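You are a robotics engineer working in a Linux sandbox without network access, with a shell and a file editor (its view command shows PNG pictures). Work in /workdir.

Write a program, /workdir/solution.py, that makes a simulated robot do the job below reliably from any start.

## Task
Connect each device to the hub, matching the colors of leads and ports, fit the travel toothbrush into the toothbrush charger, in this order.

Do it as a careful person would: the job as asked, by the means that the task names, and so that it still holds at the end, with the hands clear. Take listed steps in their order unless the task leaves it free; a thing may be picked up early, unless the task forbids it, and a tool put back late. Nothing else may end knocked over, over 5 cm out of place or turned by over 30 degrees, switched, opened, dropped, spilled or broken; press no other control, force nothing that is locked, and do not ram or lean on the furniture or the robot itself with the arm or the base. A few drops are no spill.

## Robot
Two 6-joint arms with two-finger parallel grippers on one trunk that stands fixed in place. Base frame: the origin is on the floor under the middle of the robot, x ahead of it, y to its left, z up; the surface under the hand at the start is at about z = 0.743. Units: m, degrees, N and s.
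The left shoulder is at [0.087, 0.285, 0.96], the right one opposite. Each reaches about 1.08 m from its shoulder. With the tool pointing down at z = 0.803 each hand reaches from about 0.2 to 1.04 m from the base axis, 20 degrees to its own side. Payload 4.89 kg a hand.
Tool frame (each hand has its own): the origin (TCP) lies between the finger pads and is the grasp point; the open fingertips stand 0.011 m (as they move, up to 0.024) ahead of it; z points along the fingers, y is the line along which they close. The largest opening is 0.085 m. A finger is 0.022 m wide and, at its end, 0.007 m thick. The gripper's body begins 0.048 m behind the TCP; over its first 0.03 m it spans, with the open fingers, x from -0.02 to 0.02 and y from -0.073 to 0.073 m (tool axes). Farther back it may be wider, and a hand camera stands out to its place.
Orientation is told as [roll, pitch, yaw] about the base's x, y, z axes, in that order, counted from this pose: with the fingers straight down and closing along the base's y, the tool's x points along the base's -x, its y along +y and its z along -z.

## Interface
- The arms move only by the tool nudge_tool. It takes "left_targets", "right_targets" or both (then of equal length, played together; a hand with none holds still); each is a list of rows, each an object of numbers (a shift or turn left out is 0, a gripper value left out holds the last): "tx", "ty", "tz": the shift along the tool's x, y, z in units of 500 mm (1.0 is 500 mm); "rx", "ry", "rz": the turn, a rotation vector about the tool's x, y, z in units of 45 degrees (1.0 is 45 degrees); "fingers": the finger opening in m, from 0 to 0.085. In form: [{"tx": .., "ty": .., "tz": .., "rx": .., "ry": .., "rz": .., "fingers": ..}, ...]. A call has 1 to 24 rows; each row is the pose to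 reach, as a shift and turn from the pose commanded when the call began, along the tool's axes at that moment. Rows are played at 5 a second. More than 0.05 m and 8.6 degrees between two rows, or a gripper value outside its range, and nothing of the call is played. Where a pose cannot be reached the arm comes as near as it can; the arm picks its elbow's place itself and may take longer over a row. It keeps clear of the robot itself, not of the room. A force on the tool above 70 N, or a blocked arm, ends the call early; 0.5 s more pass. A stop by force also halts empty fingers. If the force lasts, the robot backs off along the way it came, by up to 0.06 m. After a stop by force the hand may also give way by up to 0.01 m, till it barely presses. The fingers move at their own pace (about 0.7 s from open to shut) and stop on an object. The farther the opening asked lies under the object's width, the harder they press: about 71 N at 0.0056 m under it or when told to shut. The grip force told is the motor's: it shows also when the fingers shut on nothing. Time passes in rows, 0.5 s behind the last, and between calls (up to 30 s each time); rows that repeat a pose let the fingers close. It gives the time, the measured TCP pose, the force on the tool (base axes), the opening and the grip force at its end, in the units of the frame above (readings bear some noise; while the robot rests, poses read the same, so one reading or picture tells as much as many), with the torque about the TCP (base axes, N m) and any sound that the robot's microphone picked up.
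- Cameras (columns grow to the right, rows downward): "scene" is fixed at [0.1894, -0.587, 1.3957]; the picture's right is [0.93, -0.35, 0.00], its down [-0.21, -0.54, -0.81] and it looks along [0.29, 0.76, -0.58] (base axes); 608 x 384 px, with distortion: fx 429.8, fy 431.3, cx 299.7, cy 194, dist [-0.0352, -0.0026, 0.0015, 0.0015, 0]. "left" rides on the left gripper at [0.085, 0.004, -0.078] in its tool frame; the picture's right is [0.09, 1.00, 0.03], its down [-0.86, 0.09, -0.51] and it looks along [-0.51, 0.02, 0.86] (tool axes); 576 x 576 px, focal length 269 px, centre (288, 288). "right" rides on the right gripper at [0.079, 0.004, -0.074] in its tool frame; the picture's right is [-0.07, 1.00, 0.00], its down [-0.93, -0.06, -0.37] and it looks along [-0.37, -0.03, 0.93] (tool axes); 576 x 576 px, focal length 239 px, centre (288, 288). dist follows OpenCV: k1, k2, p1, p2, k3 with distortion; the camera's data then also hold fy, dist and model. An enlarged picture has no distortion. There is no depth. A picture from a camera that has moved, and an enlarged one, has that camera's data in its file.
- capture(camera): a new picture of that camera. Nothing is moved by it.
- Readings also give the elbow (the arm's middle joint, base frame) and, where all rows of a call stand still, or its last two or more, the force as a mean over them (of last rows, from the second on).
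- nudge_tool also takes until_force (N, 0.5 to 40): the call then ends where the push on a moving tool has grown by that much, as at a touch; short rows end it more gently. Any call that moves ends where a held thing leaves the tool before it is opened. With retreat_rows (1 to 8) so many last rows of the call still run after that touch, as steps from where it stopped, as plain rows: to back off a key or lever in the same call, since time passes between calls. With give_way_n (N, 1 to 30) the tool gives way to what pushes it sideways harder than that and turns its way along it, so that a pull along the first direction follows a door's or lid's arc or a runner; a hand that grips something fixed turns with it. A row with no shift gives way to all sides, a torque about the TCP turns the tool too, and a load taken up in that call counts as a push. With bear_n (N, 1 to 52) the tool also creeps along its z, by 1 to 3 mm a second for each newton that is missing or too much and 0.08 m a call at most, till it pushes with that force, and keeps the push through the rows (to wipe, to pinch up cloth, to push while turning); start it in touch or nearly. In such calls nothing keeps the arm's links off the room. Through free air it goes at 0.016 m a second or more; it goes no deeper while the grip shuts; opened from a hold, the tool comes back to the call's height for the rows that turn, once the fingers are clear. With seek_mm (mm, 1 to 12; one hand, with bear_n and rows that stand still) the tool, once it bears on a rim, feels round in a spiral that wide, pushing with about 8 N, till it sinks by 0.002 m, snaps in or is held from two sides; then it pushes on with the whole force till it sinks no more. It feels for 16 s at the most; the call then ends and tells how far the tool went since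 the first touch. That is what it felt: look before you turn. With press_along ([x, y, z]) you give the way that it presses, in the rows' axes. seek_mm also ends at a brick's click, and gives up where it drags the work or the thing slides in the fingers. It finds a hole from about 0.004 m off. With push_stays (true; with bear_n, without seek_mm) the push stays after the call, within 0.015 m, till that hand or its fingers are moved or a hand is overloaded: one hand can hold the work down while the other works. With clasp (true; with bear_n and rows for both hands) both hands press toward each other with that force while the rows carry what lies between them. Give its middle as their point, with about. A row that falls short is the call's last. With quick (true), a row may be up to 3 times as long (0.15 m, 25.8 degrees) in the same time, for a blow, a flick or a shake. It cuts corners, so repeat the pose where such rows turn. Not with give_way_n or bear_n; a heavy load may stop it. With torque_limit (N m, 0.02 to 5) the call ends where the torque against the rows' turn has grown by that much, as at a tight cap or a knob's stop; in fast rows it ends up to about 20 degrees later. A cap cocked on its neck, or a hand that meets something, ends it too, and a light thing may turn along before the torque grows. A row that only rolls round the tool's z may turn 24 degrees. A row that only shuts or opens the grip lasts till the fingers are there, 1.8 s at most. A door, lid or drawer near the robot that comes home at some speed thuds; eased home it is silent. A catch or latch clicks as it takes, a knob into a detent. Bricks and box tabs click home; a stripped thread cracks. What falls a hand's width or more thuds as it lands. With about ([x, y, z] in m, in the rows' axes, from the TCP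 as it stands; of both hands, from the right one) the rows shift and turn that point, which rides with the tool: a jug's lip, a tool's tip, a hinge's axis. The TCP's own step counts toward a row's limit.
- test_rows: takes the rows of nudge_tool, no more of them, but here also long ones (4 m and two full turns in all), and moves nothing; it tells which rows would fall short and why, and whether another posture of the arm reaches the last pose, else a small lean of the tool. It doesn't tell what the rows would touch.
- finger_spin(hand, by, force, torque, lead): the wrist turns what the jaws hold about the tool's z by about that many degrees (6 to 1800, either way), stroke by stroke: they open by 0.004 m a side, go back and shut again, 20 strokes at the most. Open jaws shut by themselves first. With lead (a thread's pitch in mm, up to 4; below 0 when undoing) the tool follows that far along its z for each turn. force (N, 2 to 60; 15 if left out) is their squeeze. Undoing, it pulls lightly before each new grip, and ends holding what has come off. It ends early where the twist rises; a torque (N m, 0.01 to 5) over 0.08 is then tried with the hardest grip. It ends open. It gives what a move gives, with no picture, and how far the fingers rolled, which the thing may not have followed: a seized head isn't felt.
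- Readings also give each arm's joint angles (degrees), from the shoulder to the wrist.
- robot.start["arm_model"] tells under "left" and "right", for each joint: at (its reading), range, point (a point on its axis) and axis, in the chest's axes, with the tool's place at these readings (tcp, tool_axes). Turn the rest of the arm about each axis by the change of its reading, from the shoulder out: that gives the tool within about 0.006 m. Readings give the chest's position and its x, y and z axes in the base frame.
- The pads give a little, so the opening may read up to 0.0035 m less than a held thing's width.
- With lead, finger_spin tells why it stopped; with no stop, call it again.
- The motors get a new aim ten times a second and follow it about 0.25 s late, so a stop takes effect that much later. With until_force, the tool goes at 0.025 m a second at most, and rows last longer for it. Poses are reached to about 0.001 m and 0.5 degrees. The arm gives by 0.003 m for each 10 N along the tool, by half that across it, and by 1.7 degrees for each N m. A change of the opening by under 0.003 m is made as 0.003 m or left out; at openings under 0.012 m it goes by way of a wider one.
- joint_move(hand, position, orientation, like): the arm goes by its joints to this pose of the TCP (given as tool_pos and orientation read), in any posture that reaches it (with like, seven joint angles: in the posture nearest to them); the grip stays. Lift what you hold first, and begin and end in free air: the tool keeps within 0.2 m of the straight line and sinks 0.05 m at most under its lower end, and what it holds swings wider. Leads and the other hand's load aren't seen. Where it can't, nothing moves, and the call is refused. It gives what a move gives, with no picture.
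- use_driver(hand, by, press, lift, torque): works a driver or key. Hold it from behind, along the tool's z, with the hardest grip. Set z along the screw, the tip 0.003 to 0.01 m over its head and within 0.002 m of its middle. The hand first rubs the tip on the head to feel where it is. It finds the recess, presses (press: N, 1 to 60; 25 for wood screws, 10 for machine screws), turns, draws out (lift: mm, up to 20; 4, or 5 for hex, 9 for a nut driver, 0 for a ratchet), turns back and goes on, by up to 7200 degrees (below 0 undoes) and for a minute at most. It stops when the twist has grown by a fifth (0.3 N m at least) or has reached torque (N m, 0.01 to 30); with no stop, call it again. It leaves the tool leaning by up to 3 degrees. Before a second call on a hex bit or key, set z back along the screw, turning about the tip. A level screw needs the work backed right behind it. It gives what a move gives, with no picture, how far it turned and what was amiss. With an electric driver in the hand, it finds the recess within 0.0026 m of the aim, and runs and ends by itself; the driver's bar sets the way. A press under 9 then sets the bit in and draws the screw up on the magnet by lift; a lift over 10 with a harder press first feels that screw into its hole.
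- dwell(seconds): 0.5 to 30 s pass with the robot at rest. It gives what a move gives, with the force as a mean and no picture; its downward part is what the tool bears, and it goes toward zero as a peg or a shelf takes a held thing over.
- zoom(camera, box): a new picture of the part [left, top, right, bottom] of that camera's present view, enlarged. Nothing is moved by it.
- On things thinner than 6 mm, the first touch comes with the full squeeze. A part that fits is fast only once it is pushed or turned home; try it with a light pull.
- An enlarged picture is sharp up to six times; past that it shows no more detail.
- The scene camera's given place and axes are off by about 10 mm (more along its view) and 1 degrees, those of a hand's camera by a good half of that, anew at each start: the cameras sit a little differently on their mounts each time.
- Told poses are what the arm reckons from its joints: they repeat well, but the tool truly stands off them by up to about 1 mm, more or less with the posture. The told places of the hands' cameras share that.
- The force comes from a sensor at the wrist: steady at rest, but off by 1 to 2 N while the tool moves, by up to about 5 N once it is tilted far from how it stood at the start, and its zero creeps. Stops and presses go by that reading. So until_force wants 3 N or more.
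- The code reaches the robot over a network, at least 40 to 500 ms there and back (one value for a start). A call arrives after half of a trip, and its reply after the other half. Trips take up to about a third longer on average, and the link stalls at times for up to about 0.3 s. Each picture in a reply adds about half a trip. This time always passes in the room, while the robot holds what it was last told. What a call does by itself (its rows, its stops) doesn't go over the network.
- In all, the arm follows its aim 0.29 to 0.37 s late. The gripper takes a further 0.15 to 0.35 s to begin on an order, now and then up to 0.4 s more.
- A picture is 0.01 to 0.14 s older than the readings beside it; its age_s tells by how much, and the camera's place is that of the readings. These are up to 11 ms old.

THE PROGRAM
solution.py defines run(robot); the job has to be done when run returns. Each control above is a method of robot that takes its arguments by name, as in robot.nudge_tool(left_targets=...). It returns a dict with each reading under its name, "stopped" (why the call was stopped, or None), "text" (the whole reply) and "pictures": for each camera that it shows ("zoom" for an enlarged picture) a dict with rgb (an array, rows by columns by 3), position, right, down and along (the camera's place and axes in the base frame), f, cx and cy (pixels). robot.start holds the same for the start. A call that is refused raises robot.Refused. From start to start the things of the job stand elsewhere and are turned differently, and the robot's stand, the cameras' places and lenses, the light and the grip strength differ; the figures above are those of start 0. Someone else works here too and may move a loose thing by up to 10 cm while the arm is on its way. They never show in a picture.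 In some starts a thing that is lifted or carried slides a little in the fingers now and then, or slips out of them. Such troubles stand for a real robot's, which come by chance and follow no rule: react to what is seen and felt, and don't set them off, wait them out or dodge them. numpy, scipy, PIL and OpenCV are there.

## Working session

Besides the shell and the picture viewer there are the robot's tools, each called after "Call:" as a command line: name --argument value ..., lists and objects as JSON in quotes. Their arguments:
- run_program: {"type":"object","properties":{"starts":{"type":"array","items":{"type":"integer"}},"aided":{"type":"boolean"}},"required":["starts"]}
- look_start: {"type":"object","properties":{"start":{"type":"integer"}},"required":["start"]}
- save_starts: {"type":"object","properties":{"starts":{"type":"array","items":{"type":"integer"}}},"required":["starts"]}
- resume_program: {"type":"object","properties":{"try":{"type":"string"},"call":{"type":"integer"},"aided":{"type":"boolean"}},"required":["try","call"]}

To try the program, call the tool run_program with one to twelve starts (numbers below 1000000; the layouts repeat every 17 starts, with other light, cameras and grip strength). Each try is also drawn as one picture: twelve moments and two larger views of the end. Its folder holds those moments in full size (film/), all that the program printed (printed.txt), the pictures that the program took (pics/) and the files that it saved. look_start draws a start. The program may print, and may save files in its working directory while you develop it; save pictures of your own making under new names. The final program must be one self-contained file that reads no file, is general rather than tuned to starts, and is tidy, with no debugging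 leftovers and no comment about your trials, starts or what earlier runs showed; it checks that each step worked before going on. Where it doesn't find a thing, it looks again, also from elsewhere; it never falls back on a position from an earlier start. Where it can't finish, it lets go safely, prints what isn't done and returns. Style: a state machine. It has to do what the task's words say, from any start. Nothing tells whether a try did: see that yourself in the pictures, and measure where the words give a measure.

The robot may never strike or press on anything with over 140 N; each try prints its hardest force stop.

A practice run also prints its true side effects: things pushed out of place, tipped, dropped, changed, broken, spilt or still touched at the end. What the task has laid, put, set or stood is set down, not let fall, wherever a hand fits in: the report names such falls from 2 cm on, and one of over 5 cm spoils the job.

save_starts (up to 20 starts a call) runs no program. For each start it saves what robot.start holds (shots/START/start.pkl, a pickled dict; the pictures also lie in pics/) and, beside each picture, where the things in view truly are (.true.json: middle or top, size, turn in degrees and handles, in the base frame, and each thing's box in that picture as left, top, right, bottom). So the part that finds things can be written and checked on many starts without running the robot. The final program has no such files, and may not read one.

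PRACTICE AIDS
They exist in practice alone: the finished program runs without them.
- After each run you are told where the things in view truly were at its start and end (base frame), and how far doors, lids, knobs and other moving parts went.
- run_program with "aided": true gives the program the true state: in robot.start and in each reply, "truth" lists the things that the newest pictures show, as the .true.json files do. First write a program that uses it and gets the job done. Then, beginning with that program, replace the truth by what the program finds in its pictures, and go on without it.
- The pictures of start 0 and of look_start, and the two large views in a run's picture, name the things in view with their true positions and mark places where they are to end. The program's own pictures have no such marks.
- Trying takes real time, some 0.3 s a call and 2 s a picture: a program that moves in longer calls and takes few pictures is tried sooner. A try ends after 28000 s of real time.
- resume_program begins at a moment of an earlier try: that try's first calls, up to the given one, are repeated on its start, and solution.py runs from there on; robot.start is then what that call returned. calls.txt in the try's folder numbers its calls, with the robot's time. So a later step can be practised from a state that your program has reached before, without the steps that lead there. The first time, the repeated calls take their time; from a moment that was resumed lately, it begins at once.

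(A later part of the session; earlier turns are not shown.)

```bash
cd /workdir && cat src/8_handle.py src/9_job.py
```

```text
# ---------------------------------------------------------------------------- choosing grips

# Ways to take a thing, each with what speaks against it.
PLUG_GRIPS = {
    "lean": {25: 0, 15: 1, 35: 1.5, 5: 2, -5: 3, 45: 4, -20: 5},
    "place along it": {0: 0, -0.003: 0.5, 0.002: 1, -0.006: 2.5, 0.01: 3, -0.014: 3, -0.03: 4},
    "fingertips over its underside": {0.0015: 0, 0.0045: 2},
    "play at each side": {0.006: 0, 0.003: 1},
    "turn of the hand": {0: 0, 180: 2},
    "run-up that pushes cords aside": {0: 0, -0.018: 1.5, -0.034: 2, 0.02: 2, 0.036: 2.5},
}
BRUSH_GRIPS = {
    "lean": {52: 0, 42: 1, 62: 1, 75: 2.3, 90: 3, 110: 3, 128: 3},
    "place along it": {0: 0, 0.014: 0.8, -0.025: 0.8, -0.055: 1.5, 0.056: 2},
    "fingertips past its axis": {0.013: 0, 0.009: 0.4, 0.0055: 0.8, 0.002: 2},
    "play at each side": {0.014: 0, 0.005: 1},
    "turn of the hand": {0: 0, 180: 0},
}
CORD_WIDTH = 0.004
DETOUR_COST = 6


@dataclass
class Grip:
    """How a hand takes a body; a direct grip also serves to put the body where it belongs.

    relation is the hand's pose in the body's frame. The open hand comes down off that pose by
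    run_up, and leaves by the same way.
    """
    hand: Hand
    body: Body
    relation: np.ndarray
    width: float
    opening: float
    direct: bool
    cost: float
    run_up: np.ndarray = 0.0

    @property
    def pose(self):
        return self.body.pose @ self.relation

    @property
    def fits(self):
        return -0.004 < self.hand.opening - self.width < 0.002

    @property
    def held(self):
        return replace(self.body, pose=self.hand.pose @ inverse(self.relation))

    def likeness(self, other):
        """From 0 for a grip by the other hand to 1 for the very same grip."""
        apart = length(place(self.relation) - place(other.relation))
        apart += 0.3 * np.abs(self.run_up - other.run_up).max()
        return (self.hand is other.hand) * (0.3 + 0.7 * np.exp(-(apart / 0.005) ** 2))


def combinations(ways):
    """Rows of one choice for each of the ways, with their summed cost last."""
    rows = np.array(list(itertools.product(*(choices.items() for choices in ways.values()))))
    return np.c_[rows[..., 0], rows[..., 1].sum(1)]


def crowding(depths):
    """A measure of how much clutter lies at these depths inside a space, or just outside it."""
    return np.sqrt(np.clip((depths + 0.0015) / 0.003, 0, 1).sum())


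def finger_crowding(pose, opening, clutter):
    """How much clutter the fingers would meet as they come down and close."""
    x, y, z = to_local(pose, clutter).T
    above_tips = z + finger_reach(0)
    outside = opening / 2 + np.where(above_tips < 0.006, 0.007, 0.014)
    return crowding(np.min([PAD_HALF_WIDTH - np.abs(x), outside - np.abs(y), above_tips], 0))


def plug_crowding(pose, width, clutter):
    """How much clutter a plug would catch as it is lifted."""
    x, y, z = to_local(pose, clutter).T
    ends = [PLUG_LENGTH / 2 + PLUG_NOSE - x, PLUG_LENGTH / 2 + x]
    return crowding(np.min([*ends, width / 2 - np.abs(y), z], 0))


def plug_grips(pilot, hand, key, plug, clutter):
    """The grips on a plug that are in reach and clear of the fixtures."""
    scene = pilot.scene
    lean, along, lift, play, turn, run_up, costs = combinations(PLUG_GRIPS).T
    yaw, tilt, roll = angles(plug.pose)
    on_edge = key[1] == FLAT and 45 < abs(roll) < 135
    width, height = np.roll([PLUG_WIDTH[key[1]], PLUG_HEIGHT], on_edge) * plug.scale
    body = replace(plug, pose=frame(place(plug.pose), yaw, tilt, 90 * on_edge))
    tips = to_world(body.pose, along[:, None] * X)
    underside = np.maximum(tips[:, 2] - height / 2, scene.table)
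    tips[:, 2] = underside + lift + PAD_HALF_WIDTH * np.abs(np.sin(np.radians(lean)))
    poses = frame(tips, yaw + turn, lean) @ frame(Z * finger_reach(0))
    run_ups = run_up[:, None] * direction(yaw)
    landings, relations = shifted(poses, run_ups), inverse(body.pose) @ poses
    at_port = scene.seated_plug(key).pose @ relations
    direct = (pilot.clearance(hand, at_port, width) > 0.001) & (along > -0.01) & (not on_edge)
    useful = direct & (run_up == 0) if scene.in_port(key, plug) else True
    widths = np.where(along > -PLUG_TAIL, width, CORD_WIDTH)
    level, grips = frame(place(body.pose), yaw), []
    for side_play in np.unique(play[useful]):
        opening, group = width + 2 * side_play, np.flatnonzero(useful & (play == side_play))
        gaps = [pilot.clearance(hand, ends[group], opening) for ends in (poses, landings)]
        for i in group[np.min(gaps, 0) > 0.0015]:
            cost = (costs[i] + DETOUR_COST * (not direct[i])
                    + 1.4 * finger_crowding(landings[i], opening, clutter)
                    + 0.25 * finger_crowding(poses[i], opening, clutter)
                    + 0.5 * plug_crowding(shifted(level, run_ups[i]), width, clutter))
            grips.append(Grip(hand, body, relations[i], widths[i], opening, direct[i], cost,
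                              run_ups[i]))
    return grips


def brush_relation(lean=52, along=0.0, depth=0.013, turn=0):
    """A hand's pose on the toothbrush, with its fingertips so far past the toothbrush's axis."""
    return frame(Z * along, lean=lean) @ frame(Z * (finger_reach(0) - depth), turn)


def can_stand(relation):
    """Whether the hand stays off the table when the toothbrush that it holds stands on it."""
    return relation[2, 0] > 0 and relation[2, 2] > 0.2 and relation[2, 3] > -0.01


def cup_poses(pilot, hand, relation):
    """Poses of the toothbrush in its cup that a hand can bring it to, the best first."""
    scene, yaws = pilot.scene, np.arange(-75, 76, 15)
    poses = frame(scene.cup(CUP_FLOOR) + Z * BAND_HEIGHT * scene.brush.scale, scene.facing + yaws)
    gaps = np.min([pilot.clearance(hand, shifted(poses, Z * lift) @ relation, 0.06, scene.room())
                   for lift in (0, 0.05)], 0)
    return [poses[i] for i in np.argsort(np.abs(yaws) - 3e3 * np.minimum(gaps, 0.025))
            if gaps[i] > 0.004]


def brush_grips(pilot, hand):
    """The grips on the toothbrush that are in reach and clear; the best slant toward its foot."""
    scene, brush = pilot.scene, pilot.scene.brush
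    boxes, cords = scene.room() + scene.plug_solids(scene.plugs), scene.cord_points()
    table = [Box(scene.row, (-2, -2, -1), (2, 2, 0))]
    if upright(brush):
        spins, middle = np.arange(-135, 136, 15), frame(place(brush.pose), scene.facing)
    else:
        axis, spins = brush.pose[:3, 2], np.arange(-45, 46, 15)
        middle = frame(place(brush.pose), bearing(axis), -tilt_of(brush.pose))
    spun, grips = middle @ frame(yaw=spins), []
    for lean, along, depth, play, turn, dislike in combinations(BRUSH_GRIPS):
        on_handle = along < BRUSH_HANDLE - BAND_HEIGHT
        width = 2 * (BRUSH_RADIUS if on_handle else NECK_RADIUS) * brush.scale
        relation, opening = brush_relation(lean, along * brush.scale, depth, turn), width + 2 * play
        poses = spun @ relation
        free = np.min([pilot.clearance(hand, poses, span, table) for span in (width, opening)], 0)
        if free.max() < 0.0025:
            continue
        gaps = pilot.clearance(hand, poses, opening, boxes)
        direct = on_handle and can_stand(relation) and bool(cup_poses(pilot, hand, relation))
        for i in np.flatnonzero((free > 0.0025) & (gaps > 0.002)):
            cost = (dislike + 2.2 * abs(spins[i]) / spins[-1] + DETOUR_COST * (not direct)
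                    + 300 * max(0.015 - gaps[i], 0) + 2 * finger_crowding(poses[i], opening, cords))
            body = replace(brush, pose=spun[i])
            grips.append(Grip(hand, body, relation, width, opening, direct, cost))
    return grips


def best_grip(pilot, grips, failed, approach):
    """The best grip that has a clear way down to it, and that way; failed ones are shunned."""
    def cost(grip):
        return grip.cost + 4 * sum(grip.likeness(other) for other in failed)

    blocked = []
    for grip in sorted(grips, key=cost):
        if len(blocked) < 40 and all(grip.likeness(other) < 0.9 or grip.opening < other.opening
                                     or grip.body is not other.body for other in blocked):
            route, gap = pilot.way_up(grip.hand, shifted(grip.pose, grip.run_up), grip.opening,
                                      approach)
            if gap > 0.001:
                DEBUG('grip', grip.hand.side, grip.relation, 'open', grip.opening, 'run', np.sum(grip.run_up * grip.body.pose[:3, 0]), 'direct', grip.direct, 'cost', grip.cost, 'gap', gap)
                return grip, route[::-1]
            blocked.append(grip)
    raise Setback("there is no room for a grip")


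# --------------------------------------------------------------------------------- handling

TUG_LIMIT = 5.0
TOUCH_FORCE = 8.0
PLUG_FORCES = (20.0, 26.0, 34.0, 43.0, 52.0, 52.0)
BRUSH_FORCES = [(8.0, 14.0), (20.0, 30.0)]
YIELD_PER_NEWTON = 0.00017
# Yaw, lean and roll for each row of a rocking press.
ROCKING = 1.5 * np.repeat([(1, 0, 1), (0, 1, 0), (-1, 0, -1), (0, -1, 0), (0, 0, 0)], 2, axis=0)
# A flat plug that stood on its edge tips onto its face when let go at this roll.
TIPPING_ROLL = 38
BRUSH_LIFT = 0.05
BRUSH_LANE = -0.06


def take(pilot, grip, route):
    """Come down to a body and take it, if it is still there on arrival."""
    hand = grip.hand
    pilot.fly(hand, route[0], grip.opening)
    hand.go(route[1:-1], SLOW, until_force=TOUCH_FORCE)
    view = hand.zoom(place(grip.body.pose), 0.04)
    seen = fit(grip.body, [view], (0.002, 0.002, 0.001, 5, 2, 2, 0.005), screens=hand.pads())
    DEBUG('hover', inverse(grip.body.pose) @ seen.pose, seen.support)
    if seen.support < 0.3 or length(place(seen.pose) - place(grip.body.pose)) > 0.004:
        raise Setback("the thing has been moved")
    for pose in (route[-1], grip.pose)[not np.any(grip.run_up):]:
        hand.move([pose], 2 * CREEP, until_force=TUG_LIMIT)
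        if length(place(hand.pose) - place(pose)) > 0.003:
            raise Setback("the fingers met something on their way")
    if not (hand.squeeze() and grip.fits):
        DEBUG('closed', hand.opening, 'for', grip.width, 'force', hand.force, inverse(grip.pose) @ hand.pose)
        hand.grip(grip.opening)
        raise Setback("the fingers did not close on the thing alone")
    centred = place(inverse(grip.pose) @ hand.pose) * (1, 0, 1)
    return replace(grip, relation=grip.relation @ frame(centred))


def carry(grip, poses, step=SLOW, limit=TUG_LIMIT):
    """Move a held body through poses; stops where it snags or slips away."""
    arrived = grip.hand.move([pose @ grip.relation for pose in poses], step, until_force=limit)
    if not (arrived and grip.fits or grip.hand.squeeze()):
        raise Setback("the thing slipped out of the fingers")
    if not arrived or length(place(grip.held.pose) - place(poses[-1])) > 0.008:
        raise Setback("the thing was held up on its way")


def carry_by_clearest(pilot, grip, routes, boxes, load=(), limit=TUG_LIMIT):
    """Carry a body by that one of its routes which keeps best off the obstacles."""
    routes = [[pose @ grip.relation for pose in route] for route in routes]
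    route, gap = pilot.clearest(grip.hand, routes, grip.hand.opening, boxes, load)
    DEBUG('carry route', [i for i, r in enumerate(routes) if r is route], 'gap', gap)
    at_start = pilot.clearance(grip.hand, route[0], grip.hand.opening, boxes, load)[0]
    if gap < np.clip(at_start - 0.002, -0.06, -0.001):
        raise Setback("there is no clear way to carry the thing")
    carry(grip, [pose @ inverse(grip.relation) for pose in route[1:]], limit=limit)


def carry_plug(pilot, grip, goal, limit=TUG_LIMIT):
    """Carry a plug to a pose, low and in front of the row where there is room for that."""
    scene, opening_moves = pilot.scene, [grip.held.pose]
    if length(place(grip.held.pose) - place(grip.body.pose)) < 0.003:
        opening_moves.append(shifted(grip.held.pose, grip.run_up + 0.003 * Z))
    routes = []
    for rise, back in itertools.product((0, 0.05, 0.19), (0, 0.04, -0.035)):
        route = carry_route(scene, opening_moves[-1], goal, CARRY_HEIGHT + rise)
        drawn = [shifted(pose, -back * scene.row[:3, 0]) for pose in route[2:-2]]
        routes.append([*opening_moves, route[1], *drawn, *route[-2:]])
    carry_by_clearest(pilot, grip, routes, scene.obstacles(), limit=limit)


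def brush_routes(scene, start, end):
    """Ways for the toothbrush between two poses, the low and the plain ones first."""
    ahead, left = scene.row[:3, :2].T
    yaws = [bearing(pose[:3, 1]) - 90 for pose in (start, end)]
    leans = [-tilt_of(pose) for pose in (start, end)]
    lowest = max(end[2, 3], start[2, 3] + BRUSH_LIFT)

    def in_front(pose):
        return shifted(pose, ahead * min(BRUSH_LANE - to_local(scene.row, place(pose))[0], 0))

    for height in (lowest, lowest + 0.05, scene.table + 0.3):
        raised, above = at_height(start, height), at_height(end, height)
        tilted = frame(place(raised), yaws[0], leans[1])
        asides = [shifted(tilted, step * left) for step in (0, -0.07, 0.07)]
        ways = [[]] + [[aside, in_front(aside), in_front(above)] for aside in asides]
        for spot in np.linspace(place(raised), place(above), 3):
            ways += [[frame(spot + depth * ahead, yaw, lean)] for depth, yaw, lean
                     in itertools.product((0, 0.1), yaws, np.unique(np.round(leans, -1)))]
        yield from ([start, raised, *way, above, end] for way in ways)


def carry_brush(pilot, grip, goal):
    """Carry the toothbrush to over a pose, with room under its foot for it to slide."""
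    routes = brush_routes(pilot.scene, grip.held.pose, shifted(goal, Z * BRUSH_LIFT))
    ends = np.outer(np.array([0, BRUSH_LENGTH - 0.01]) - BAND_HEIGHT, Z) * grip.body.scale
    load = balls(*to_local(grip.relation, ends), 12, BRUSH_RADIUS)
    carry_by_clearest(pilot, grip, routes, pilot.scene.room(), load)


def regauge(grip, spread, slides):
    """The grip as the hand's camera now sees it, for the body may have slid in the fingers."""
    hand, expected = grip.hand, grip.held
    view = hand.zoom(place(expected.pose), 0.04 + max(slides) / 2)
    seen = best_supported([
        fit(replace(expected, pose=shifted(expected.pose, -Z * slide)), [view], spread,
            (0.008, 0.005, 0.003, 0.0015, 0.001), hand.pads()) for slide in slides])
    DEBUG('regauge', inverse(expected.pose) @ seen.pose, seen.support)
    return replace(grip, relation=inverse(seen.pose) @ hand.pose) if seen.support > 0.3 else grip


def regauge_plug(grip):
    return regauge(grip, (0.001, 0.0002, 0.0015, 3, 1.5, 0.4, 0.003), [0, 0.004])


def regauge_brush(grip):
    return regauge(grip, (0.001, 0.0003, 0.005, 0.3, 2, LEVEL, 0.003), [0, 0.016, 0.032, 0.048])


def push_home(grip, home, tip, forces, most_at_mouth):
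    """Push a held body, tip first, into its seat; True once it has snapped in or is that deep.

    Between the presses the hand yields sideways, and it rocks a body that does not go on.
< truncated lines 305-314 >
... hand.force)

    def short_by():
        return (place(goal) - place(hand.pose)) @ way

    unloaded, yielded, snapped = hand.force, np.zeros(3), False
    hand.move([shifted(goal, 0.003 * way)], 0.0013, until_force=TOUCH_FORCE)
    for force in forces:
        snapped, load = hand.heard("snap", "click"), hand.force - unloaded
        shift = YIELD_PER_NEWTON * (load - way * (load @ way))
        yielded += shift
        press(force, shift, rocking if force > forces[0] and short_by() > 0.003 else still)
        if snapped or force >= most_at_mouth and short_by() > 0.006:
            break
    press(1.0, -yielded, still)
    return snapped or short_by() < 0.0025


def set_down(grip, lowest):
    """Lower a held body until it rests, to a height of its middle at the most."""
    below = at_height(grip.held.pose, lowest)
    grip.hand.move([below @ grip.relation], CREEP / 2, until_force=3.5)


def let_go(pilot, grip, retreat):
    hand = grip.hand
    hand.grip(grip.opening)
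    route, _ = pilot.way_up(hand, hand.pose, grip.opening, retreat)
    hand.go(route[1:], SLOW, until_force=TOUCH_FORCE)


def cheapest_spot(poses, costs, usable):
    if not np.any(usable):
        raise Setback("there is no free spot to put the thing")
    return poses[np.where(usable, costs, np.inf).argmin()]


def room_beside_leads(scene, points):
    """How far points lie from the nearest cord or plug, as seen from above."""
    taken = [scene.cord_points(), *(place(plug.pose) for plug in scene.plugs.values())]
    return cKDTree(np.vstack(taken)[:, :2]).query(points[:, :2])[0]


def free_plug_spot(pilot, grip, key):
    """A pose on a bare part of the table from which a plug can be taken to its port."""
    scene, home = pilot.scene, pilot.scene.seated_plug(key).pose
    spots = lattice(np.arange(-0.22, -0.07, 0.02), np.arange(-0.44, 0.45, 0.02), PLUG_HEIGHT / 2)
    spots = to_world(scene.row, spots.reshape(-1, 3))
    usual = frame(lean=25) @ frame(Z * finger_reach(0))
    onward = [pilot.clearance(hand, frame(spots, scene.facing) @ usual, 0.03) > 0.01
              for hand in pilot.hands if pilot.clearance(hand, home @ usual, 0.03)[0] > 0.001]
    poses = frame(spots, scene.facing, roll=np.clip(angles(grip.body.pose)[2], 0, TIPPING_ROLL))
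    reached = pilot.clearance(grip.hand, poses @ grip.relation, grip.opening) > 0.01
    partner = scene.plugs.get(partner_of(key), grip.body)
    costs = (length(spots - place(grip.body.pose)) + 0.5 * length(spots - place(home))
             + 8 * np.maximum(0.04 - room_beside_leads(scene, spots), 0)
             + 5 * np.maximum(length(spots - place(partner.pose)) - 0.3, 0))
    return cheapest_spot(poses, costs, reached & np.any(onward, 0))


def free_brush_spot(pilot, grip):
    """A pose off the leads, upright if that can be, from which the toothbrush can go on."""
    scene, poses = pilot.scene, []
    stances = [(BRUSH_RADIUS, -90, 0.1)] + [(BAND_HEIGHT, 0, 0.04)] * int(can_stand(grip.relation))
    for height, lean, room in stances:
        spots = lattice(np.arange(-0.2, 0.26, 0.03), np.arange(-0.51, 0.52, 0.03), 0)
        spots = to_world(scene.row, spots.reshape(-1, 3) + Z * height * grip.body.scale)
        free = np.min([brush_margin(scene, spots), room_beside_leads(scene, spots),
                       gap_to(scene.fixtures(), spots) - 0.04], 0) > room
        poses += [frame(spots, scene.facing + yaw, lean)[free] for yaw in (0, -40, 40)]
    poses, usual = np.concatenate(poses), brush_relation()
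    onward = [pilot.clearance(hand, poses @ usual, 0.06, scene.room()) > 0.02
              for hand in pilot.hands if cup_poses(pilot, hand, usual)]
    reached = pilot.clearance(grip.hand, poses @ grip.relation, 0.06, scene.room()) > 0.02
    costs = length(place(poses) - place(grip.held.pose)) + 0.5 * (1 - poses[:, 2, 2])
    return cheapest_spot(poses, costs, reached & np.any(onward, 0))
# ---------------------------------------------------------------------------- state machine

MOST_TRIES = 10
MOST_STEPS = 200
SEATED_GAP = 0.0008
BRUSH = "toothbrush"


class State(Enum):
    FIND_HUB = auto()
    CALIBRATE = auto()
    FIND_DEVICES = auto()
    FIND_BRUSH = auto()
    SURVEY = auto()
    CHOOSE = auto()
    PICK_PLUG = auto()
    CARRY_PLUG = auto()
    PUSH_PLUG = auto()
    LAY_PLUG = auto()
    CHECK_PORTS = auto()
    PICK_BRUSH = auto()
    PARK_BRUSH = auto()
    SEAT_BRUSH = auto()
    RECOVER = auto()
    FINISH = auto()
    DONE = auto()


class Job:
    """Each state is a method of the same name that does a step, checks it and names the next."""

    def __init__(self, robot):
        self.troubles = (Setback, robot.Refused)
        self.scene = Scene()
        self.pilot = Pilot(robot, self.scene)
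        self.setbacks = Counter()
        self.picks = Counter()
        self.previous = None
        self.key = None
        self.failed_grips = defaultdict(list)
        self.chosen = None
        self.grip = None
        DEBUG.watch(scene=self.scene, pilot=self.pilot, job=self)

    def run(self):
        state = State.FIND_HUB
        for step in itertools.count():
            worn_out = step > MOST_STEPS or self.setbacks[state] >= MOST_TRIES
            if worn_out and (self.grip is None or state is State.RECOVER):
                state = State.FINISH
            DEBUG('==', state.name, self.key if 'PLUG' in state.name else '')
            try:
                following = getattr(self, state.name.lower())()
            except self.troubles as trouble:
                print(f"{state.name}: {trouble}")
                DEBUG('!! SETBACK', state.name, trouble)
                self.setbacks[state] += 1
                following = State.DONE if state is State.FINISH else State.RECOVER
            if following is State.DONE:
                return
            self.previous, state = state, following

    def find_hub(self):
        self.scene.hub = None
        tries = self.setbacks[State.FIND_HUB] + self.setbacks[State.CALIBRATE]
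        self.scene.hub = find_hub(self.pilot, tries)
        return State.CALIBRATE

    def calibrate(self):
        first, second = self.pilot.hands
        self.scene.hub = calibrate(self.pilot, first)
        second.bias += place(self.scene.hub.pose) - place(calibrate(self.pilot, second).pose)
        DEBUG('hub', self.scene.hub, 'bias', second.bias * 1e3)
        if length(second.bias) > 0.006:
            raise Setback("the two hands disagree about the hub")
        return State.FIND_DEVICES

    def find_devices(self):
        find_devices(self.pilot, self.setbacks[State.FIND_DEVICES])
        self.scene.charger = find_charger(self.pilot, self.setbacks[State.FIND_DEVICES])
        return State.FIND_BRUSH

    def find_brush(self):
        self.scene.brush = find_brush(self.pilot, self.setbacks[State.FIND_BRUSH])
        DEBUG('brush', DEBUG.true('travel toothbrush', self.scene.brush))
        return State.SURVEY

    def survey(self):
        scene = self.scene
        views = overhead_views(self.pilot, self.setbacks[State.CHOOSE])
        just_seen = self.previous is State.FIND_BRUSH
        if not (just_seen or still_shows(scene.brush, views, scene.fixtures())):
            return State.FIND_BRUSH
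        survey_leads(scene, views)
        DEBUG.survey(scene, views)
        return State.CHOOSE

    def choose(self):
        scene = self.scene
        if not scene.loose:
            return State.CHECK_PORTS
        DEBUG('   brush margin', brush_margin(scene, place(scene.brush.pose))[0])
        in_the_way = brush_margin(scene, place(scene.brush.pose))[0] < 0 or self.brush_is_home()
        if in_the_way and self.picks[BRUSH] < 4:
            return State.PICK_BRUSH
        ranks = {key: risk + 0.4 * max(self.picks[key] - 1, 0)
                 for key, risk in Planner(scene).ranking().items() if self.picks[key] < MOST_TRIES}
        DEBUG('ranks', ranks)
        if not ranks:
            raise Setback("no loose plug can be found and taken")
        self.key = min(ranks, key=ranks.get)
        return State.PICK_PLUG

    def pick_plug(self):
        scene = self.scene
        self.picks[self.key] += 1
        plug, clutter = inspect_plug(self.pilot, self.hands_for(self.key)[0], self.key)
        if plug.shape.kind != self.key[1]:
            scene.swap_ends(self.key)
            self.key = partner_of(self.key)
        DEBUG.watch(plug=plug, clutter=clutter)
        self.pick([plug_grips(self.pilot, hand, self.key, plug, clutter)
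                   for hand in self.hands_for(self.key)])
        if scene.in_port(self.key, plug):
            return State.PUSH_PLUG
        return State.CARRY_PLUG if self.grip.direct else State.LAY_PLUG

    def carry_plug(self):
        before = self.scene.seated_plug(self.key).pose @ frame(-X * STANDOFF)
        carry_plug(self.pilot, self.grip, before, self.tug_limit)
        self.grip = regauge_plug(self.grip)
        return State.PUSH_PLUG

    def push_plug(self):
        key, hand = self.key, self.grip.hand
        home, nose = self.scene.seated_plug(key).pose, X * (PLUG_LENGTH / 2 + PLUG_NOSE)
        for most_at_mouth in PLUG_FORCES[1::2]:
            in_line = home @ frame(X * to_local(home, place(self.grip.held.pose))[0])
            hand.move([in_line @ self.grip.relation], CREEP, until_force=PLUG_FORCES[0])
            if push_home(self.grip, home, nose, PLUG_FORCES, most_at_mouth):
                break
            carry(self.grip, [home @ frame(-X * STANDOFF)], CREEP, limit=40.0)
            self.grip = regauge_plug(self.grip)
        else:
            raise Setback(f"the {name_of(key)} did not go home")
        self.release()
        if not self.check_port(key, hand):
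            raise Setback(f"the {name_of(key)} does not sit right in its port")
        return State.SURVEY

    def lay_plug(self):
        spot = free_plug_spot(self.pilot, self.grip, self.key)
        carry_plug(self.pilot, self.grip, shifted(spot, 0.012 * Z), self.tug_limit)
        set_down(self.grip, self.scene.table)
        self.release()
        return State.SURVEY

    def check_ports(self):
        scene = self.scene
        for key in sorted(PLUGS, key=lambda key: -scene.seated_plug(key).pose[1, 3]):
            if not self.check_port(key, self.pilot.by_nearness(place(scene.plugs[key].pose))[0]):
                raise Setback(f"the {name_of(key)} has come out of its port")
        return State.FINISH if self.brush_is_home() else State.PICK_BRUSH

    def pick_brush(self):
        self.key = BRUSH
        self.picks[BRUSH] += 1
        hands = self.pilot.by_nearness(place(self.scene.brush.pose))
        self.pick([brush_grips(self.pilot, hand) for hand in hands])
        return State.SEAT_BRUSH if self.grip.direct and not self.scene.loose else State.PARK_BRUSH

    def park_brush(self):
        spot = free_brush_spot(self.pilot, self.grip)
        self.bring_brush_over(spot, 0.01)
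        set_down(self.grip, spot[2, 3] - 0.012)
        self.release()
        return State.FIND_BRUSH

    def seat_brush(self):
        home = cup_poses(self.pilot, self.grip.hand, self.chosen.relation)[0]
        self.bring_brush_over(home, CUP_RIM - CUP_FLOOR + 0.005)
        set_down(self.grip, home[2, 3] - 0.01)
        DEBUG('   lowered', to_local(home, place(self.grip.held.pose)) * 1e3, self.grip.hand.force)
        for forces in BRUSH_FORCES:
            if push_home(self.grip, home, -Z * BAND_HEIGHT, forces, forces[-1]):
                self.release()
                return State.FIND_BRUSH
            self.grip = regauge_brush(self.grip)
        raise Setback("the toothbrush did not go into its charger")

    def recover(self):
        """Put down what is held, in a free spot or else right where it is, and look again."""
        if self.chosen:
            self.failed_grips[self.key].append(self.chosen)
        first_trouble, self.chosen = self.chosen is not None, None
        if self.grip and self.grip.hand.squeeze():
            if first_trouble:
                return State.PARK_BRUSH if self.key == BRUSH else State.LAY_PLUG
            set_down(self.grip, self.scene.table)
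        if self.grip:
            self.release()
        if self.scene.charger:
            return State.FIND_BRUSH
        return State.FIND_DEVICES if self.previous is State.FIND_DEVICES else State.FIND_HUB

    def finish(self):
        for key in self.scene.loose:
            print(f"Not done: the {name_of(key)} is not in its port.")
        if not self.brush_is_home():
            print("Not done: the toothbrush is not in its charger.")
        if self.grip:
            set_down(self.grip, self.scene.table)
            self.release()
        for hand in self.pilot.hands:
            self.pilot.rise(hand)
        return State.DONE

    @property
    def approach(self):
        """How far the hand goes straight to and from the thing."""
        return 0.07 if self.key == BRUSH else 0.03

    @property
    def tug_limit(self):
        return TUG_LIMIT + 1.5 * min(len(self.failed_grips[self.key]) // 2, 4)

    def hands_for(self, key):
        plugs = self.scene.plugs[key], self.scene.seated_plug(key)
        return self.pilot.by_nearness(*(place(plug.pose) for plug in plugs))

    def pick(self, grips_by_hand):
        """Take the thing by the best of these grips; the first hand's are preferred."""
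        grips = [replace(grip, cost=grip.cost + 2 * rank)
                 for rank, grips in enumerate(grips_by_hand) for grip in grips]
        failed = self.failed_grips[self.key]
        self.chosen, route = best_grip(self.pilot, grips, failed, self.approach)
        self.grip = take(self.pilot, self.chosen, route)

    def bring_brush_over(self, pose, height):
        carry_brush(self.pilot, self.grip, pose)
        self.grip = regauge_brush(self.grip)
        carry(self.grip, [shifted(pose, Z * height)], CREEP)

    def check_port(self, key, hand):
        """Look whether a plug sits home in its port, and note it."""
        scene, home = self.scene, self.scene.seated_plug(key).pose
        view = self.pilot.look(hand, place(home), 0.05, line_of_sight(scene.facing, 12))
        plug = measure_seated_plug(scene, key, [view])
        DEBUG('port', key, inverse(home) @ plug.pose, plug.support, 'home', DEBUG.true(key, scene.seated_plug(key)))
        scene.seated.discard(key)
        if plug.support > 0.35 and to_local(home, place(plug.pose))[0] > -SEATED_GAP:
            scene.seated.add(key)
        return key in scene.seated

    def brush_is_home(self):
        brush = self.scene.brush
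        if brush is None:
            return False
        miss = brush.point(-Z * BAND_HEIGHT) - self.scene.cup(CUP_FLOOR)
        DEBUG('   brush miss', miss * 1e3)
        return length(miss[:2]) < 0.008 and abs(miss[2]) < 0.003

    def release(self):
        grip, self.grip, self.chosen = self.grip, None, None
        if self.key == BRUSH:
            self.scene.brush = grip.held
        let_go(self.pilot, grip, self.approach)


def run(robot):
    Job(robot).run()
```

```bash
cd /workdir && cp devsol.py runs/devsol_019b.py 2>/dev/null; grep -n "SETBACK\|INJECT\|inject" runs/019_start42/log.txt | cut -c1-200; grep -n -i "70\b\|force" runs/019_start42/calls.txt | head -20; head -3 runs/019_start42/calls.txt
```

```text
33:[96 175s] !! SETBACK PARK_BRUSH the thing was held up on its way
133:[186 434s] INJECT drop (green round)
134:[188 438s] !! SETBACK CARRY_PLUG injected drop
139:[191 441s] !! SETBACK LAY_PLUG the thing was held up on its way
169:[221 523s] INJECT drop (green round)
172:[223 527s] !! SETBACK CARRY_PLUG injected drop
180:[226 532s] !! SETBACK LAY_PLUG the thing was held up on its way
453:[387 1019s] INJECT drop toothbrush
456:[389 1023s] !! SETBACK SEAT_BRUSH injected drop
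462:[391 1029s] INJECT drop toothbrush
465:[393 1032s] !! SETBACK PARK_BRUSH injected drop
518:[428 1113s] !! SETBACK SEAT_BRUSH the thing was held up on its way
526:[431 1119s] !! SETBACK PARK_BRUSH the thing was held up on its way
70:70 108.5 s nudge_tool
170:170 390.2 s zoom
201:201 470.6 s nudge_tool
202:202 470.7 s zoom
239:239 570.1 s nudge_tool
240:240 570.1 s zoom
270:270 658.2 s zoom
370:370 967.6 s nudge_tool
372:372 970.8 s nudge_tool
411:411 1070.9 s nudge_tool
470:470 1248.7 s nudge_tool
479:479 1270.2 s nudge_tool
1 2.5 s nudge_tool
2 5.1 s nudge_tool
3 5.2 s capture
```

```bash
cd /workdir && sed -n 300,318p src/8_handle.py; cat src/7_plan.py; cat inject.py; cat calls.py
```

```text
def push_home(grip, home, tip, forces, most_at_mouth):
    """Push a held body, tip first, into its seat; True once it has snapped in or is that deep.

    Between the presses the hand yields sideways, and it rocks a body that does not go on.
    """
    hand, goal, way = grip.hand, home @ grip.relation, unit(home[:3, :3] @ tip)
    pivot = inverse(grip.relation) @ frame(tip)
    still, rocking = [np.eye(4)] * 7, pivot @ frame(0 * Z, *ROCKING.T) @ inverse(pivot)

    def press(force, shift, motions):
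        axes = hand.pose[:3, :3]
        hand.play(frame(shift @ axes) @ motions, bear_n=force,
                  press_along=(way @ axes * TOOL_AXES).tolist())
        DEBUG('   pushed', to_local(home, place(grip.held.pose)) * 1e3, hand.force)

    def short_by():
        return (place(goal) - place(hand.pose)) @ way

# ------------------------------------------------------------------------ planning the order

CORD_LINKS = 20
CORD_STIFFNESS = 0.15
STRAIN_RELIEF = 30.0
LIFTED_LINKS = 3
PLUG_DRAG = 6.0
CARRY_HEIGHT = 0.052
CARRY_DEPTH = -0.075
STANDOFF = 0.015


def carry_route(scene, start, goal, height=CARRY_HEIGHT):
    """Poses that lift a plug, draw it away from the row, carry it along and set it at a goal."""
    route = [start]
    for end in (start, goal):
        depth, side, _ = to_local(scene.row, place(end))
        raised = frame((*place(end)[:2], scene.table + height), angles(end)[0])
        clear = shifted(raised, scene.row[:3, 0] * min(CARRY_DEPTH - depth, 0))
        route += [raised, clear] if end is start else [clear, raised]
    return route + [goal]


def lead_chain(scene, colour):
    """A lead as a chain of points in the complex plane, from its flat plug to its round one."""
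    first, last = (place(scene.plugs[colour, kind].pose) for kind in KINDS)
    points = np.vstack([first, resample(scene.cords[colour], CORD_LINKS - 1), last])
    return points[:, 0] + 1j * points[:, 1]


def drag_chain(chain, route, anchored):
    """Where a springy chain comes to lie on the table once its first link has followed a route."""
    links = np.abs(np.diff(chain))
    headings = np.unwrap(np.angle(np.diff(chain)))
    bending = np.diff(np.eye(len(links)), axis=0)
    bending[[0, -1]] *= np.sqrt(STRAIN_RELIEF)
    bending = CORD_STIFFNESS * bending.T @ bending
    friction = np.clip((np.arange(len(links)) - LIFTED_LINKS) / 3, 0.02, 1)
    friction[-2:] = 1e3 if anchored else PLUG_DRAG
    corners = np.array([(*place(pose)[:2], np.radians(angles(pose)[0])) for pose in route])
    metric = np.array([1, 1, 0.05])
    steps = 2 + int(length(np.diff(corners * metric, axis=0)).sum() / 0.008)
    first_heading = headings[0] - corners[0, 2]
    for x, y, yaw in resample(corners * metric, steps) / metric:
        headings[0] = first_heading + yaw
        for _ in range(6):
            spans = links * np.exp(1j * headings)
            slips = x + 1j * y + np.cumsum(spans) - chain[1:]
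            slope = np.tri(len(links)) * 1j * spans
            weighted = slope.conj().T * friction / (np.abs(slips) + 2e-4)
            gradient = (weighted @ slips).real + bending @ headings
            curvature = (weighted @ slope).real + bending
            headings[1:] -= np.clip(np.linalg.solve(curvature[1:, 1:], gradient[1:]), -0.3, 0.3)
        chain = x + 1j * y + np.r_[0, np.cumsum(links * np.exp(1j * headings))]
    return chain


class Planner:
    """Orders the loose plugs so that few of them end up under a cord before their turn."""

    def __init__(self, scene):
        self.scene = scene
        self.chain_after = functools.cache(self.chain_after)
        self.best_order = functools.cache(self.best_order)

    def plug_pose(self, chain, kind):
        middle, tail = chain[:2] if kind == FLAT else chain[:-3:-1]
        yaw = np.angle(middle - tail, deg=True)
        return frame((middle.real, middle.imag, self.scene.table), yaw)

    def chain_after(self, colour, kinds):
        """The foreseen run of a lead after these of its plugs went in, in this order."""
        if not kinds:
            return lead_chain(self.scene, colour)
        key, chain = (colour, kinds[-1]), self.chain_after(colour, kinds[:-1])
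        route = carry_route(self.scene, self.plug_pose(chain, key[1]),
                            self.scene.seated_plug(key).pose)
        way = 1 if key[1] == FLAT else -1
        anchored = len(kinds) > 1 or partner_of(key) in self.scene.seated
        return drag_chain(chain[::way], route, anchored)[::way]

    def risk(self, key, history):
        """How awkward a plug will be to pick up, given what has gone in on each lead."""
        pose = self.plug_pose(self.chain_after(key[0], history[key[0]]), key[1])
        depth = to_local(self.scene.row, place(pose))[0]
        risk = 0.6 * expit((abs(wrap(angles(pose)[0] - self.scene.facing)) - 115) / 15)
        if history[key[0]]:
            risk += expit((depth + 0.03) / 0.012) + 3 * expit((TABLE_FRONT + 0.03 - depth) / 0.012)
        for colour, kinds in history.items():
            chain = self.chain_after(colour, kinds)
            if colour == key[0]:
                chain = chain[4:] if key[1] == FLAT else chain[:-4]
            line = resample(np.c_[chain.real, chain.imag], 80)
            gap = length(line - place(pose)[:2]).min()
            if kinds or history[key[0]]:
                risk += expit((0.025 - gap) / 0.012)
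            else:
                risk += 0.4 * expit((0.024 - gap) / 0.004)
        return risk

    def best_order(self, done):
        """The least summed risk of the plugs that are still to do, and their order."""
        history = dict(zip(self.scene.cords, done))
        options = []
        for key in self.scene.loose:
            if key[0] in history and key[1] not in history[key[0]]:
                later = {**history, key[0]: history[key[0]] + key[1:]}
                risk, order = self.best_order(tuple(later.values()))
                options.append((risk + self.risk(key, history), [key] + order))
        return min(options, default=(0.0, []))

    def ranking(self):
        """The plugs that could go next, each with the risk of beginning with it."""
        history = {colour: () for colour in self.scene.cords}
        ranks = {key: 5.0 for key in self.scene.loose if key in self.scene.plugs}
        for key in ranks:
            if key[0] in history:
                later = {**history, key[0]: key[1:]}
                ranks[key] = self.risk(key, history) + self.best_order(tuple(later.values()))[0]
        return ranks


def brush_margin(scene, points):
    """How far a toothbrush at these points would stand outside the room that the leads need."""
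    points = np.reshape(points, (-1, 3))[:, :2]
    margins = [np.ones(len(points))]
    for key in scene.loose:
        ends = np.array([place(plug.pose) for plug in (scene.seated_plug(key), scene.plugs.get(key))
                         if plug])
        margins.append(cKDTree(ends[:, :2]).query(points)[0] - 0.1)
        swept = np.vstack([ends, scene.cords.get(key[0], ends)])[:, :2]
        hull = cv2.convexHull(swept.astype(np.float32))
        margins.append([-cv2.pointPolygonTest(hull, tuple(point), True) - 0.04 for point in points])
    return np.min(margins, 0)

_carry = carry
_state = {}
def carry(grip, poses, step=SLOW, limit=TUG_LIMIT):
    job = DEBUG.things['job']
    if not _state:
        rng = np.random.default_rng(int(job.scene.hub.pose[0, 3] * 1e5))
        _state.update(rng=rng, n=0, plugs=set(rng.choice(7, 2, replace=False)), brush=2)
    rng, drop = _state['rng'], False
    if step == SLOW and job.key == BRUSH and not job.scene.loose and _state['brush']:
        _state['brush'] -= 1; drop = True
    if step == SLOW and job.key != BRUSH:
        drop = _state['n'] in _state['plugs']; _state['n'] += 1
    if not drop: return _carry(grip, poses, step, limit)
    hand = grip.hand
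    path = hand.path([hand.pose] + [p @ grip.relation for p in poses], step)
    path = path[:max(3, int(len(path) * rng.uniform(0.15, 1)))]
    for chunk in np.array_split(path, np.ceil(len(path) / 23)):
        if not hand.play(inverse(hand.pose) @ chunk, until_force=limit): break
    DEBUG('INJECT drop', job.key)
    hand.grip(grip.opening); hand.squeeze()
    raise Setback('injected drop')
import json,sys,glob
L=[json.loads(l) for l in open(glob.glob(f'/workdir/runs/{sys.argv[1]}/**/rec.txt',recursive=True)[0])]
s='left'
for rng in sys.argv[2:]:
    a,b=map(int,rng.split('-'))
    for i in range(a,min(b+1,len(L))):
        n,kw,r=L[i]
        if n in('zoom','capture'): print(i,n,kw.get('camera')); continue
        s='right' if 'right_targets' in kw else 'left'
        print(i,{k[:5]:([round(x,2) for x in v] if isinstance(v,list) else v) for k,v in kw.items()},r.get('time_s'),r.get(s+'_tool_pos'),r.get(s+'_orientation'),'F',r.get(s+'_ft_force'),'M',r.get(s+'_moment'),r.get(s+'_grip_width'),r['text'][:110].replace('\n',' | '))
```

```bash
cd /workdir && ./lg 019_start42 85 105; ./lg 019_start42 415 440; python3 - <<'E'
import json,glob
L=[json.loads(l) for l in open(glob.glob('/workdir/runs/019_start42/**/rec.txt',recursive=True)[0])]
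for i,(n,kw,r) in enumerate(L):
    if r and r.get('stopped') and 'changed' not in r['stopped']: print(i,r['stopped'],r['text'][:300])
E
```

```text
[87] survey {of: (0.85 [-1.1,-0.2,0.0] -1),or: (0.97 [0.7,0.8,0.4] 1),gf: (0.89 [1.8,-0.2,-0.3] -0),gr: (0.95 [0.7,0.7,0.2] 1),bf: (0.95 [0.9,0.6,-0.1] 0),br: (0.97 [0.4,0.1,0.3] 0)} missing () {o: 0.
[87] == PICK_BRUSH 
[87] grip right [-8.7,0.0,6.8] [0.0,52.0,0.0] open 0.05545 run 0 direct True cost 0 gap 0.01283
[90] hover [-0.4,-0.2,1.0] [0.0,-0.1,0.0] 0.9316
[92] == PARK_BRUSH 
[92] carry route (0) gap 0.05892
[94] regauge [-0.9,-0.0,0.6] [0.0,-0.2,0.2] 0.6226
[95]    >> stopped in row 7 (right hand): force
[96] !! SETBACK PARK_BRUSH the thing was held up on its way
[97] == PARK_BRUSH 
[97] carry route (0) gap 0.07175
[100] regauge [-1.2,-0.2,-46.2] [-0.0,-0.4,-0.0] 0.9204
[103]    >> stopped in row 12 (right hand): force
[415] port (orange flat) [0.2,0.3,-0.0] [-0.7,0.7,-0.1] 0.8433 home ERR [0.2,0.3,0.1] 1 tilt 91
[417] port (green flat) [0.1,0.1,-0.0] [-0.8,0.3,-0.3] 0.9537 home ERR [0.3,0.3,0.1] 1
[419] port (blue flat) [-0.3,0.4,-0.1] [-1.9,0.4,-0.0] 0.9297 home ERR [1.4,-0.7,0.1] 2
[421] port (blue round) [-0.1,0.2,0.1] [0.1,0.1,-0.5] 0.9457 home ERR [0.6,0.2,-0.3] 0 tilt 91
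[421]    brush miss [-70.97,-511.05,-34.72]
[421] == PICK_BRUSH 
[421] grip right [-10.6,0.0,16.1] [0.0,75.0,0.0] open 0.05532 run 0 direct True cost 4.867 gap 0.008438
[424] hover [-2.0,-0.1,0.0] [-0.1,-0.2,-0.3] 0.9794
[426] == SEAT_BRUSH 
[426] carry route (56) gap -0.01565
[427]    >> stopped in row 4 (right hand): force
[428] !! SETBACK SEAT_BRUSH the thing was held up on its way
[429] == PARK_BRUSH 
[429] carry route (21) gap -0.01672
[430]    >> stopped in row 2 (right hand): force
[431] !! SETBACK PARK_BRUSH the thing was held up on its way
[435]    >> stopped in row 9 (right hand): force
223 stopped in row 2 (right hand): the force on the tool passed its limit at 70 N (the readings are from after the stop); the commanded pose is now the measured one stops so far: 1, the hardest at 70 N
stopped in row 2 (right hand): the force on the tool passed its limit at 70 N (the readings are from after the stop); the commanded pose is now the measured one
387 stopped in row 14 (left hand): the held thing left the tool; the commanded pose is now the measured one heard: thud
stops so far: 1, the hardest at 70 N
stopped in row 14 (left hand): the held thing left the tool; the commanded pose is now the measured one
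```

```bash
cd /workdir && ./lg 019_start42 212 232; python3 calls.py 019_start42 218-228 | cut -c1-260
```

```text
[213] inspect (green round) r <[537.1,-101.3,746.4] [-29.1,-2.5,-0.5] sc 0.965 sup 0.80> ERR [1.1,-0.3,-0.6] -0 tilt 88
[213] grip right [-11.1,0.0,21.2] [0.0,27.5,0.0] open 0.02454 run -0.03397 direct True cost 6.941 gap 0.1091
[217] hover [0.6,0.0,0.1] [-0.3,0.5,-0.3] 0.9746
[220] carry route (0) gap 0.01894
[221]    >> stopped in row 2 (right hand): force
[221] INJECT drop (green round)
[223]    >> stopped in row 2 (right hand): the force on the tool passed its limit at 70 N (the readings are from after the stop); the commanded pose is now the measured one
[223] !! SETBACK CARRY_PLUG injected drop
[224] == LAY_PLUG (green round)
[224] carry route (0) gap 0.0897
[225]    >> stopped in row 5 (right hand): force
[226] !! SETBACK LAY_PLUG the thing was held up on its way
[230]    >> stopped in row 6 (right hand): force
218 {'right': 10, 'until': 5.0} 516.7 [0.4976, -0.0801, 0.7674] [0.1, -24.9, -29.3] F [-0.3, 0.9, -0.6] M [-0.14, -0.09, -0.02] 0.0248 
219 {'right': 11, 'until': 5.0} 519.7 [0.5288, -0.0965, 0.7675] [0.1, -24.9, -29.3] F [-0.3, 1.2, -0.6] M [-0.19, -0.09, -0.05] 0.0248 
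220 {'right': 2} 521.4 [0.529, -0.0966, 0.7674] [-0.3, -24.9, -28.8] F [1.0, 0.3, -0.3] M [-0.24, -0.08, -0.06] 0.0129 
221 {'right': 20, 'until': 5.0} 522.7 [0.5277, -0.0954, 0.768] [-0.5, -25.5, -28.9] F [2.1, 0.6, 1.7] M [-0.33, -0.11, -0.14] 0.0131 stopped in row 2 (right hand): the force on the tool changed by as much as was asked; the commanded pose now l
222 {'right': 2} 525.1 [0.5282, -0.0956, 0.7684] [-0.6, -25.5, -28.9] F [-0.4, 1.3, -0.5] M [-0.2, -0.1, -0.06] 0.0239 
223 {'right': 2} 526.6 [0.5293, -0.0957, 0.7731] [-0.4, -25.6, -29.5] F [-1.7, 2.2, 2.5] M [-0.19, 0.03, -0.06] 0.0147 stops so far: 1, the hardest at 70 N | stopped in row 2 (right hand): the force on the tool passed its limit at 
224 {'right': 2} 527.7 [0.5294, -0.0957, 0.7731] [-0.4, -25.6, -29.5] F [-1.5, 1.6, 2.6] M [-0.21, 0.01, -0.06] 0.0147 stops so far: 1, the hardest at 70 N
225 {'right': 10, 'until': 6.5} 530.7 [0.5314, -0.0963, 0.8094] [-0.1, -28.0, -29.6] F [2.6, 0.4, -2.2] M [-0.17, -0.08, -0.09] 0.0147 stops so far: 1, the hardest at 70 N | stopped in row 5 (right hand): the force on the tool changed by as much a
226 {'right': 2} 531.9 [0.5314, -0.0963, 0.8094] [-0.1, -28.0, -29.6] F [2.4, 0.5, -1.8] M [-0.14, -0.05, -0.08] 0.0147 stops so far: 1, the hardest at 70 N
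227 {'right': 2} 533.0 [0.5314, -0.0963, 0.8094] [-0.1, -28.0, -29.6] F [2.3, 0.2, -2.0] M [-0.12, -0.07, -0.06] 0.0147 stops so far: 1, the hardest at 70 N
228 {'right': 18, 'until': 3.5} 537.3 [0.53, -0.0959, 0.7928] [-0.1, -27.9, -29.6] F [-0.9, 1.8, -1.0] M [-0.24, -0.02, -0.1] 0.0147 stops so far: 1, the hardest at 70 N
```

```bash
cd /workdir && for s in 25 31 38 43; do echo "--- $s"; grep -B3 -A0 "has come out" runs/019_start$s/log.txt | cut -c1-200; done; python3 calls.py 019_start42 425-436 | cut -c1-230
```

```text
--- 25
[459 1201s] port (green flat) [0.2, 0.5, -0.1] ylr [-0.9, 0.6, -0.3] 0.9533 home ERR [-2.3, 0.5, -0.6] 1 tilt 90
[461 1203s] port (blue flat) [-0.5, 1.2, -0.1] ylr [-4.0, 1.6, 0.1] 0.9533 home ERR [-1.3, -0.5, -0.6] 4 tilt 91
[463 1206s] port (blue round) [-1.4, 0.0, 0.0] ylr [-0.1, 1.0, 0.0] 0.9464 home ERR [-1.3, 0.2, -0.7] 0 tilt 94
[463 1206s] !! SETBACK CHECK_PORTS the blue round plug has come out of its port
--- 31
[460 1316s] == CHECK_PORTS 
[462 1323s] port (orange round) [-0.1, -0.4, 0.1] ylr [0.2, 0.1, 0.8] 0.9377 home ERR [0.1, 0.2, -0.3] 0 tilt 90
[464 1326s] port (green round) [-0.8, -0.7, 0.0] ylr [0.9, 0.5, -0.1] 0.9381 home ERR [1.0, 0.8, -0.4] -1 tilt 92
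[464 1326s] !! SETBACK CHECK_PORTS the green round plug has come out of its port
--- 38
[402 1112s] port (green flat) [0.2, 0.6, -0.1] ylr [-1.1, 0.5, -0.3] 0.914 home ERR [0.3, 0.2, -0.6] 1 tilt 90
[404 1114s] port (blue flat) [0.3, -0.1, -0.1] ylr [-0.1, -0.1, -0.1] 0.9016 home ERR [0.2, 0.6, -0.6] 0 tilt 89
[407 1122s] port (blue round) [-1.1, 0.2, 0.0] ylr [0.5, 0.5, -0.5] 0.9602 home ERR [1.1, -0.2, 0.0] 0 tilt 93
[407 1122s] !! SETBACK CHECK_PORTS the blue round plug has come out of its port
--- 43
[551 1432s] == CHECK_PORTS 
[553 1437s] port (orange round) [0.3, -0.3, 0.1] ylr [1.5, 0.0, -0.4] 0.947 home ERR [0.6, 0.2, 0.8] -1 tilt 90
[555 1439s] port (green round) [-1.0, -0.1, 0.0] ylr [0.7, 0.8, -0.4] 0.9501 home ERR [1.5, -0.4, 1.3] -0 tilt 94
[555 1439s] !! SETBACK CHECK_PORTS the green round plug has come out of its port
425 {'right': 20, 'until': 5.0} 1106.1 [0.6323, -0.3325, 0.7849] [-28.6, -4.4, 70.1] F [-0.5, 0.9, -0.9] M [-0.15, -0.12, -0.04] 0.0559 stops so far: 1, the hardest at 70 N
426 {'right': 2} 1107.9 [0.6323, -0.3326, 0.7849] [-28.6, -4.4, 70.1] F [-0.5, 0.8, -0.3] M [-0.17, -0.1, -0.07] 0.0271 stops so far: 1, the hardest at 70 N
427 {'right': 21, 'until': 5.0} 1112.2 [0.6313, -0.3329, 0.8233] [-28.7, -4.3, 70.4] F [-3.1, 1.4, -2.0] M [-0.26, -0.12, 0.1] 0.0271 stops so far: 1, the hardest at 70 N | stopped in row 4 (right hand): the force on the tool chan
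428 {'right': 2} 1113.3 [0.6319, -0.3321, 0.8227] [-28.7, -4.2, 70.6] F [-4.5, 1.4, -2.1] M [-0.25, -0.16, 0.22] 0.0271 stops so far: 1, the hardest at 70 N
429 {'right': 2} 1114.5 [0.6319, -0.3321, 0.8227] [-28.7, -4.2, 70.6] F [-4.3, 1.4, -2.0] M [-0.24, -0.12, 0.23] 0.0271 stops so far: 1, the hardest at 70 N
430 {'right': 13, 'until': 5.0} 1118.1 [0.6307, -0.3329, 0.8281] [-28.6, -4.0, 71.1] F [-5.4, 0.5, 0.2] M [0.0, -0.2, 0.32] 0.0271 stops so far: 1, the hardest at 70 N | stopped in row 2 (right hand): the force on the tool changed
431 {'right': 2} 1119.3 [0.631, -0.3319, 0.8274] [-28.7, -4.5, 71.1] F [-7.1, 0.3, 0.4] M [-0.03, -0.2, 0.46] 0.0271 stops so far: 1, the hardest at 70 N
432 {'right': 2} 1120.4 [0.631, -0.3319, 0.8273] [-28.7, -4.5, 71.1] F [-7.0, 0.8, 0.6] M [-0.07, -0.18, 0.44] 0.0271 stops so far: 1, the hardest at 70 N
433 {'right': 20, 'until': 3.5} 1125.2 [0.6322, -0.3328, 0.8082] [-28.6, -4.3, 70.2] F [-0.5, 0.6, -1.5] M [-0.08, -0.1, -0.03] 0.0271 stops so far: 1, the hardest at 70 N
434 {'right': 20, 'until': 3.5} 1129.9 [0.6315, -0.3317, 0.7886] [-28.7, -4.8, 71.2] F [-0.9, 0.7, -0.6] M [-0.1, -0.11, -0.05] 0.0271 stops so far: 1, the hardest at 70 N
435 {'right': 20, 'until': 3.5} 1132.3 [0.6303, -0.3323, 0.7851] [-28.6, -4.3, 71.1] F [-1.0, 0.4, 0.1] M [-0.09, -0.16, -0.05] 0.0271 stops so far: 1, the hardest at 70 N | stopped in row 9 (right hand): the force on the tool cha
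436 {'right': 2} 1134.1 [0.6303, -0.3322, 0.7851] [-28.5, -4.3, 71.2] F [-1.0, 0.7, -0.4] M [-0.13, -0.16, -0.02] 0.0552 stops so far: 1, the hardest at 70 N
```

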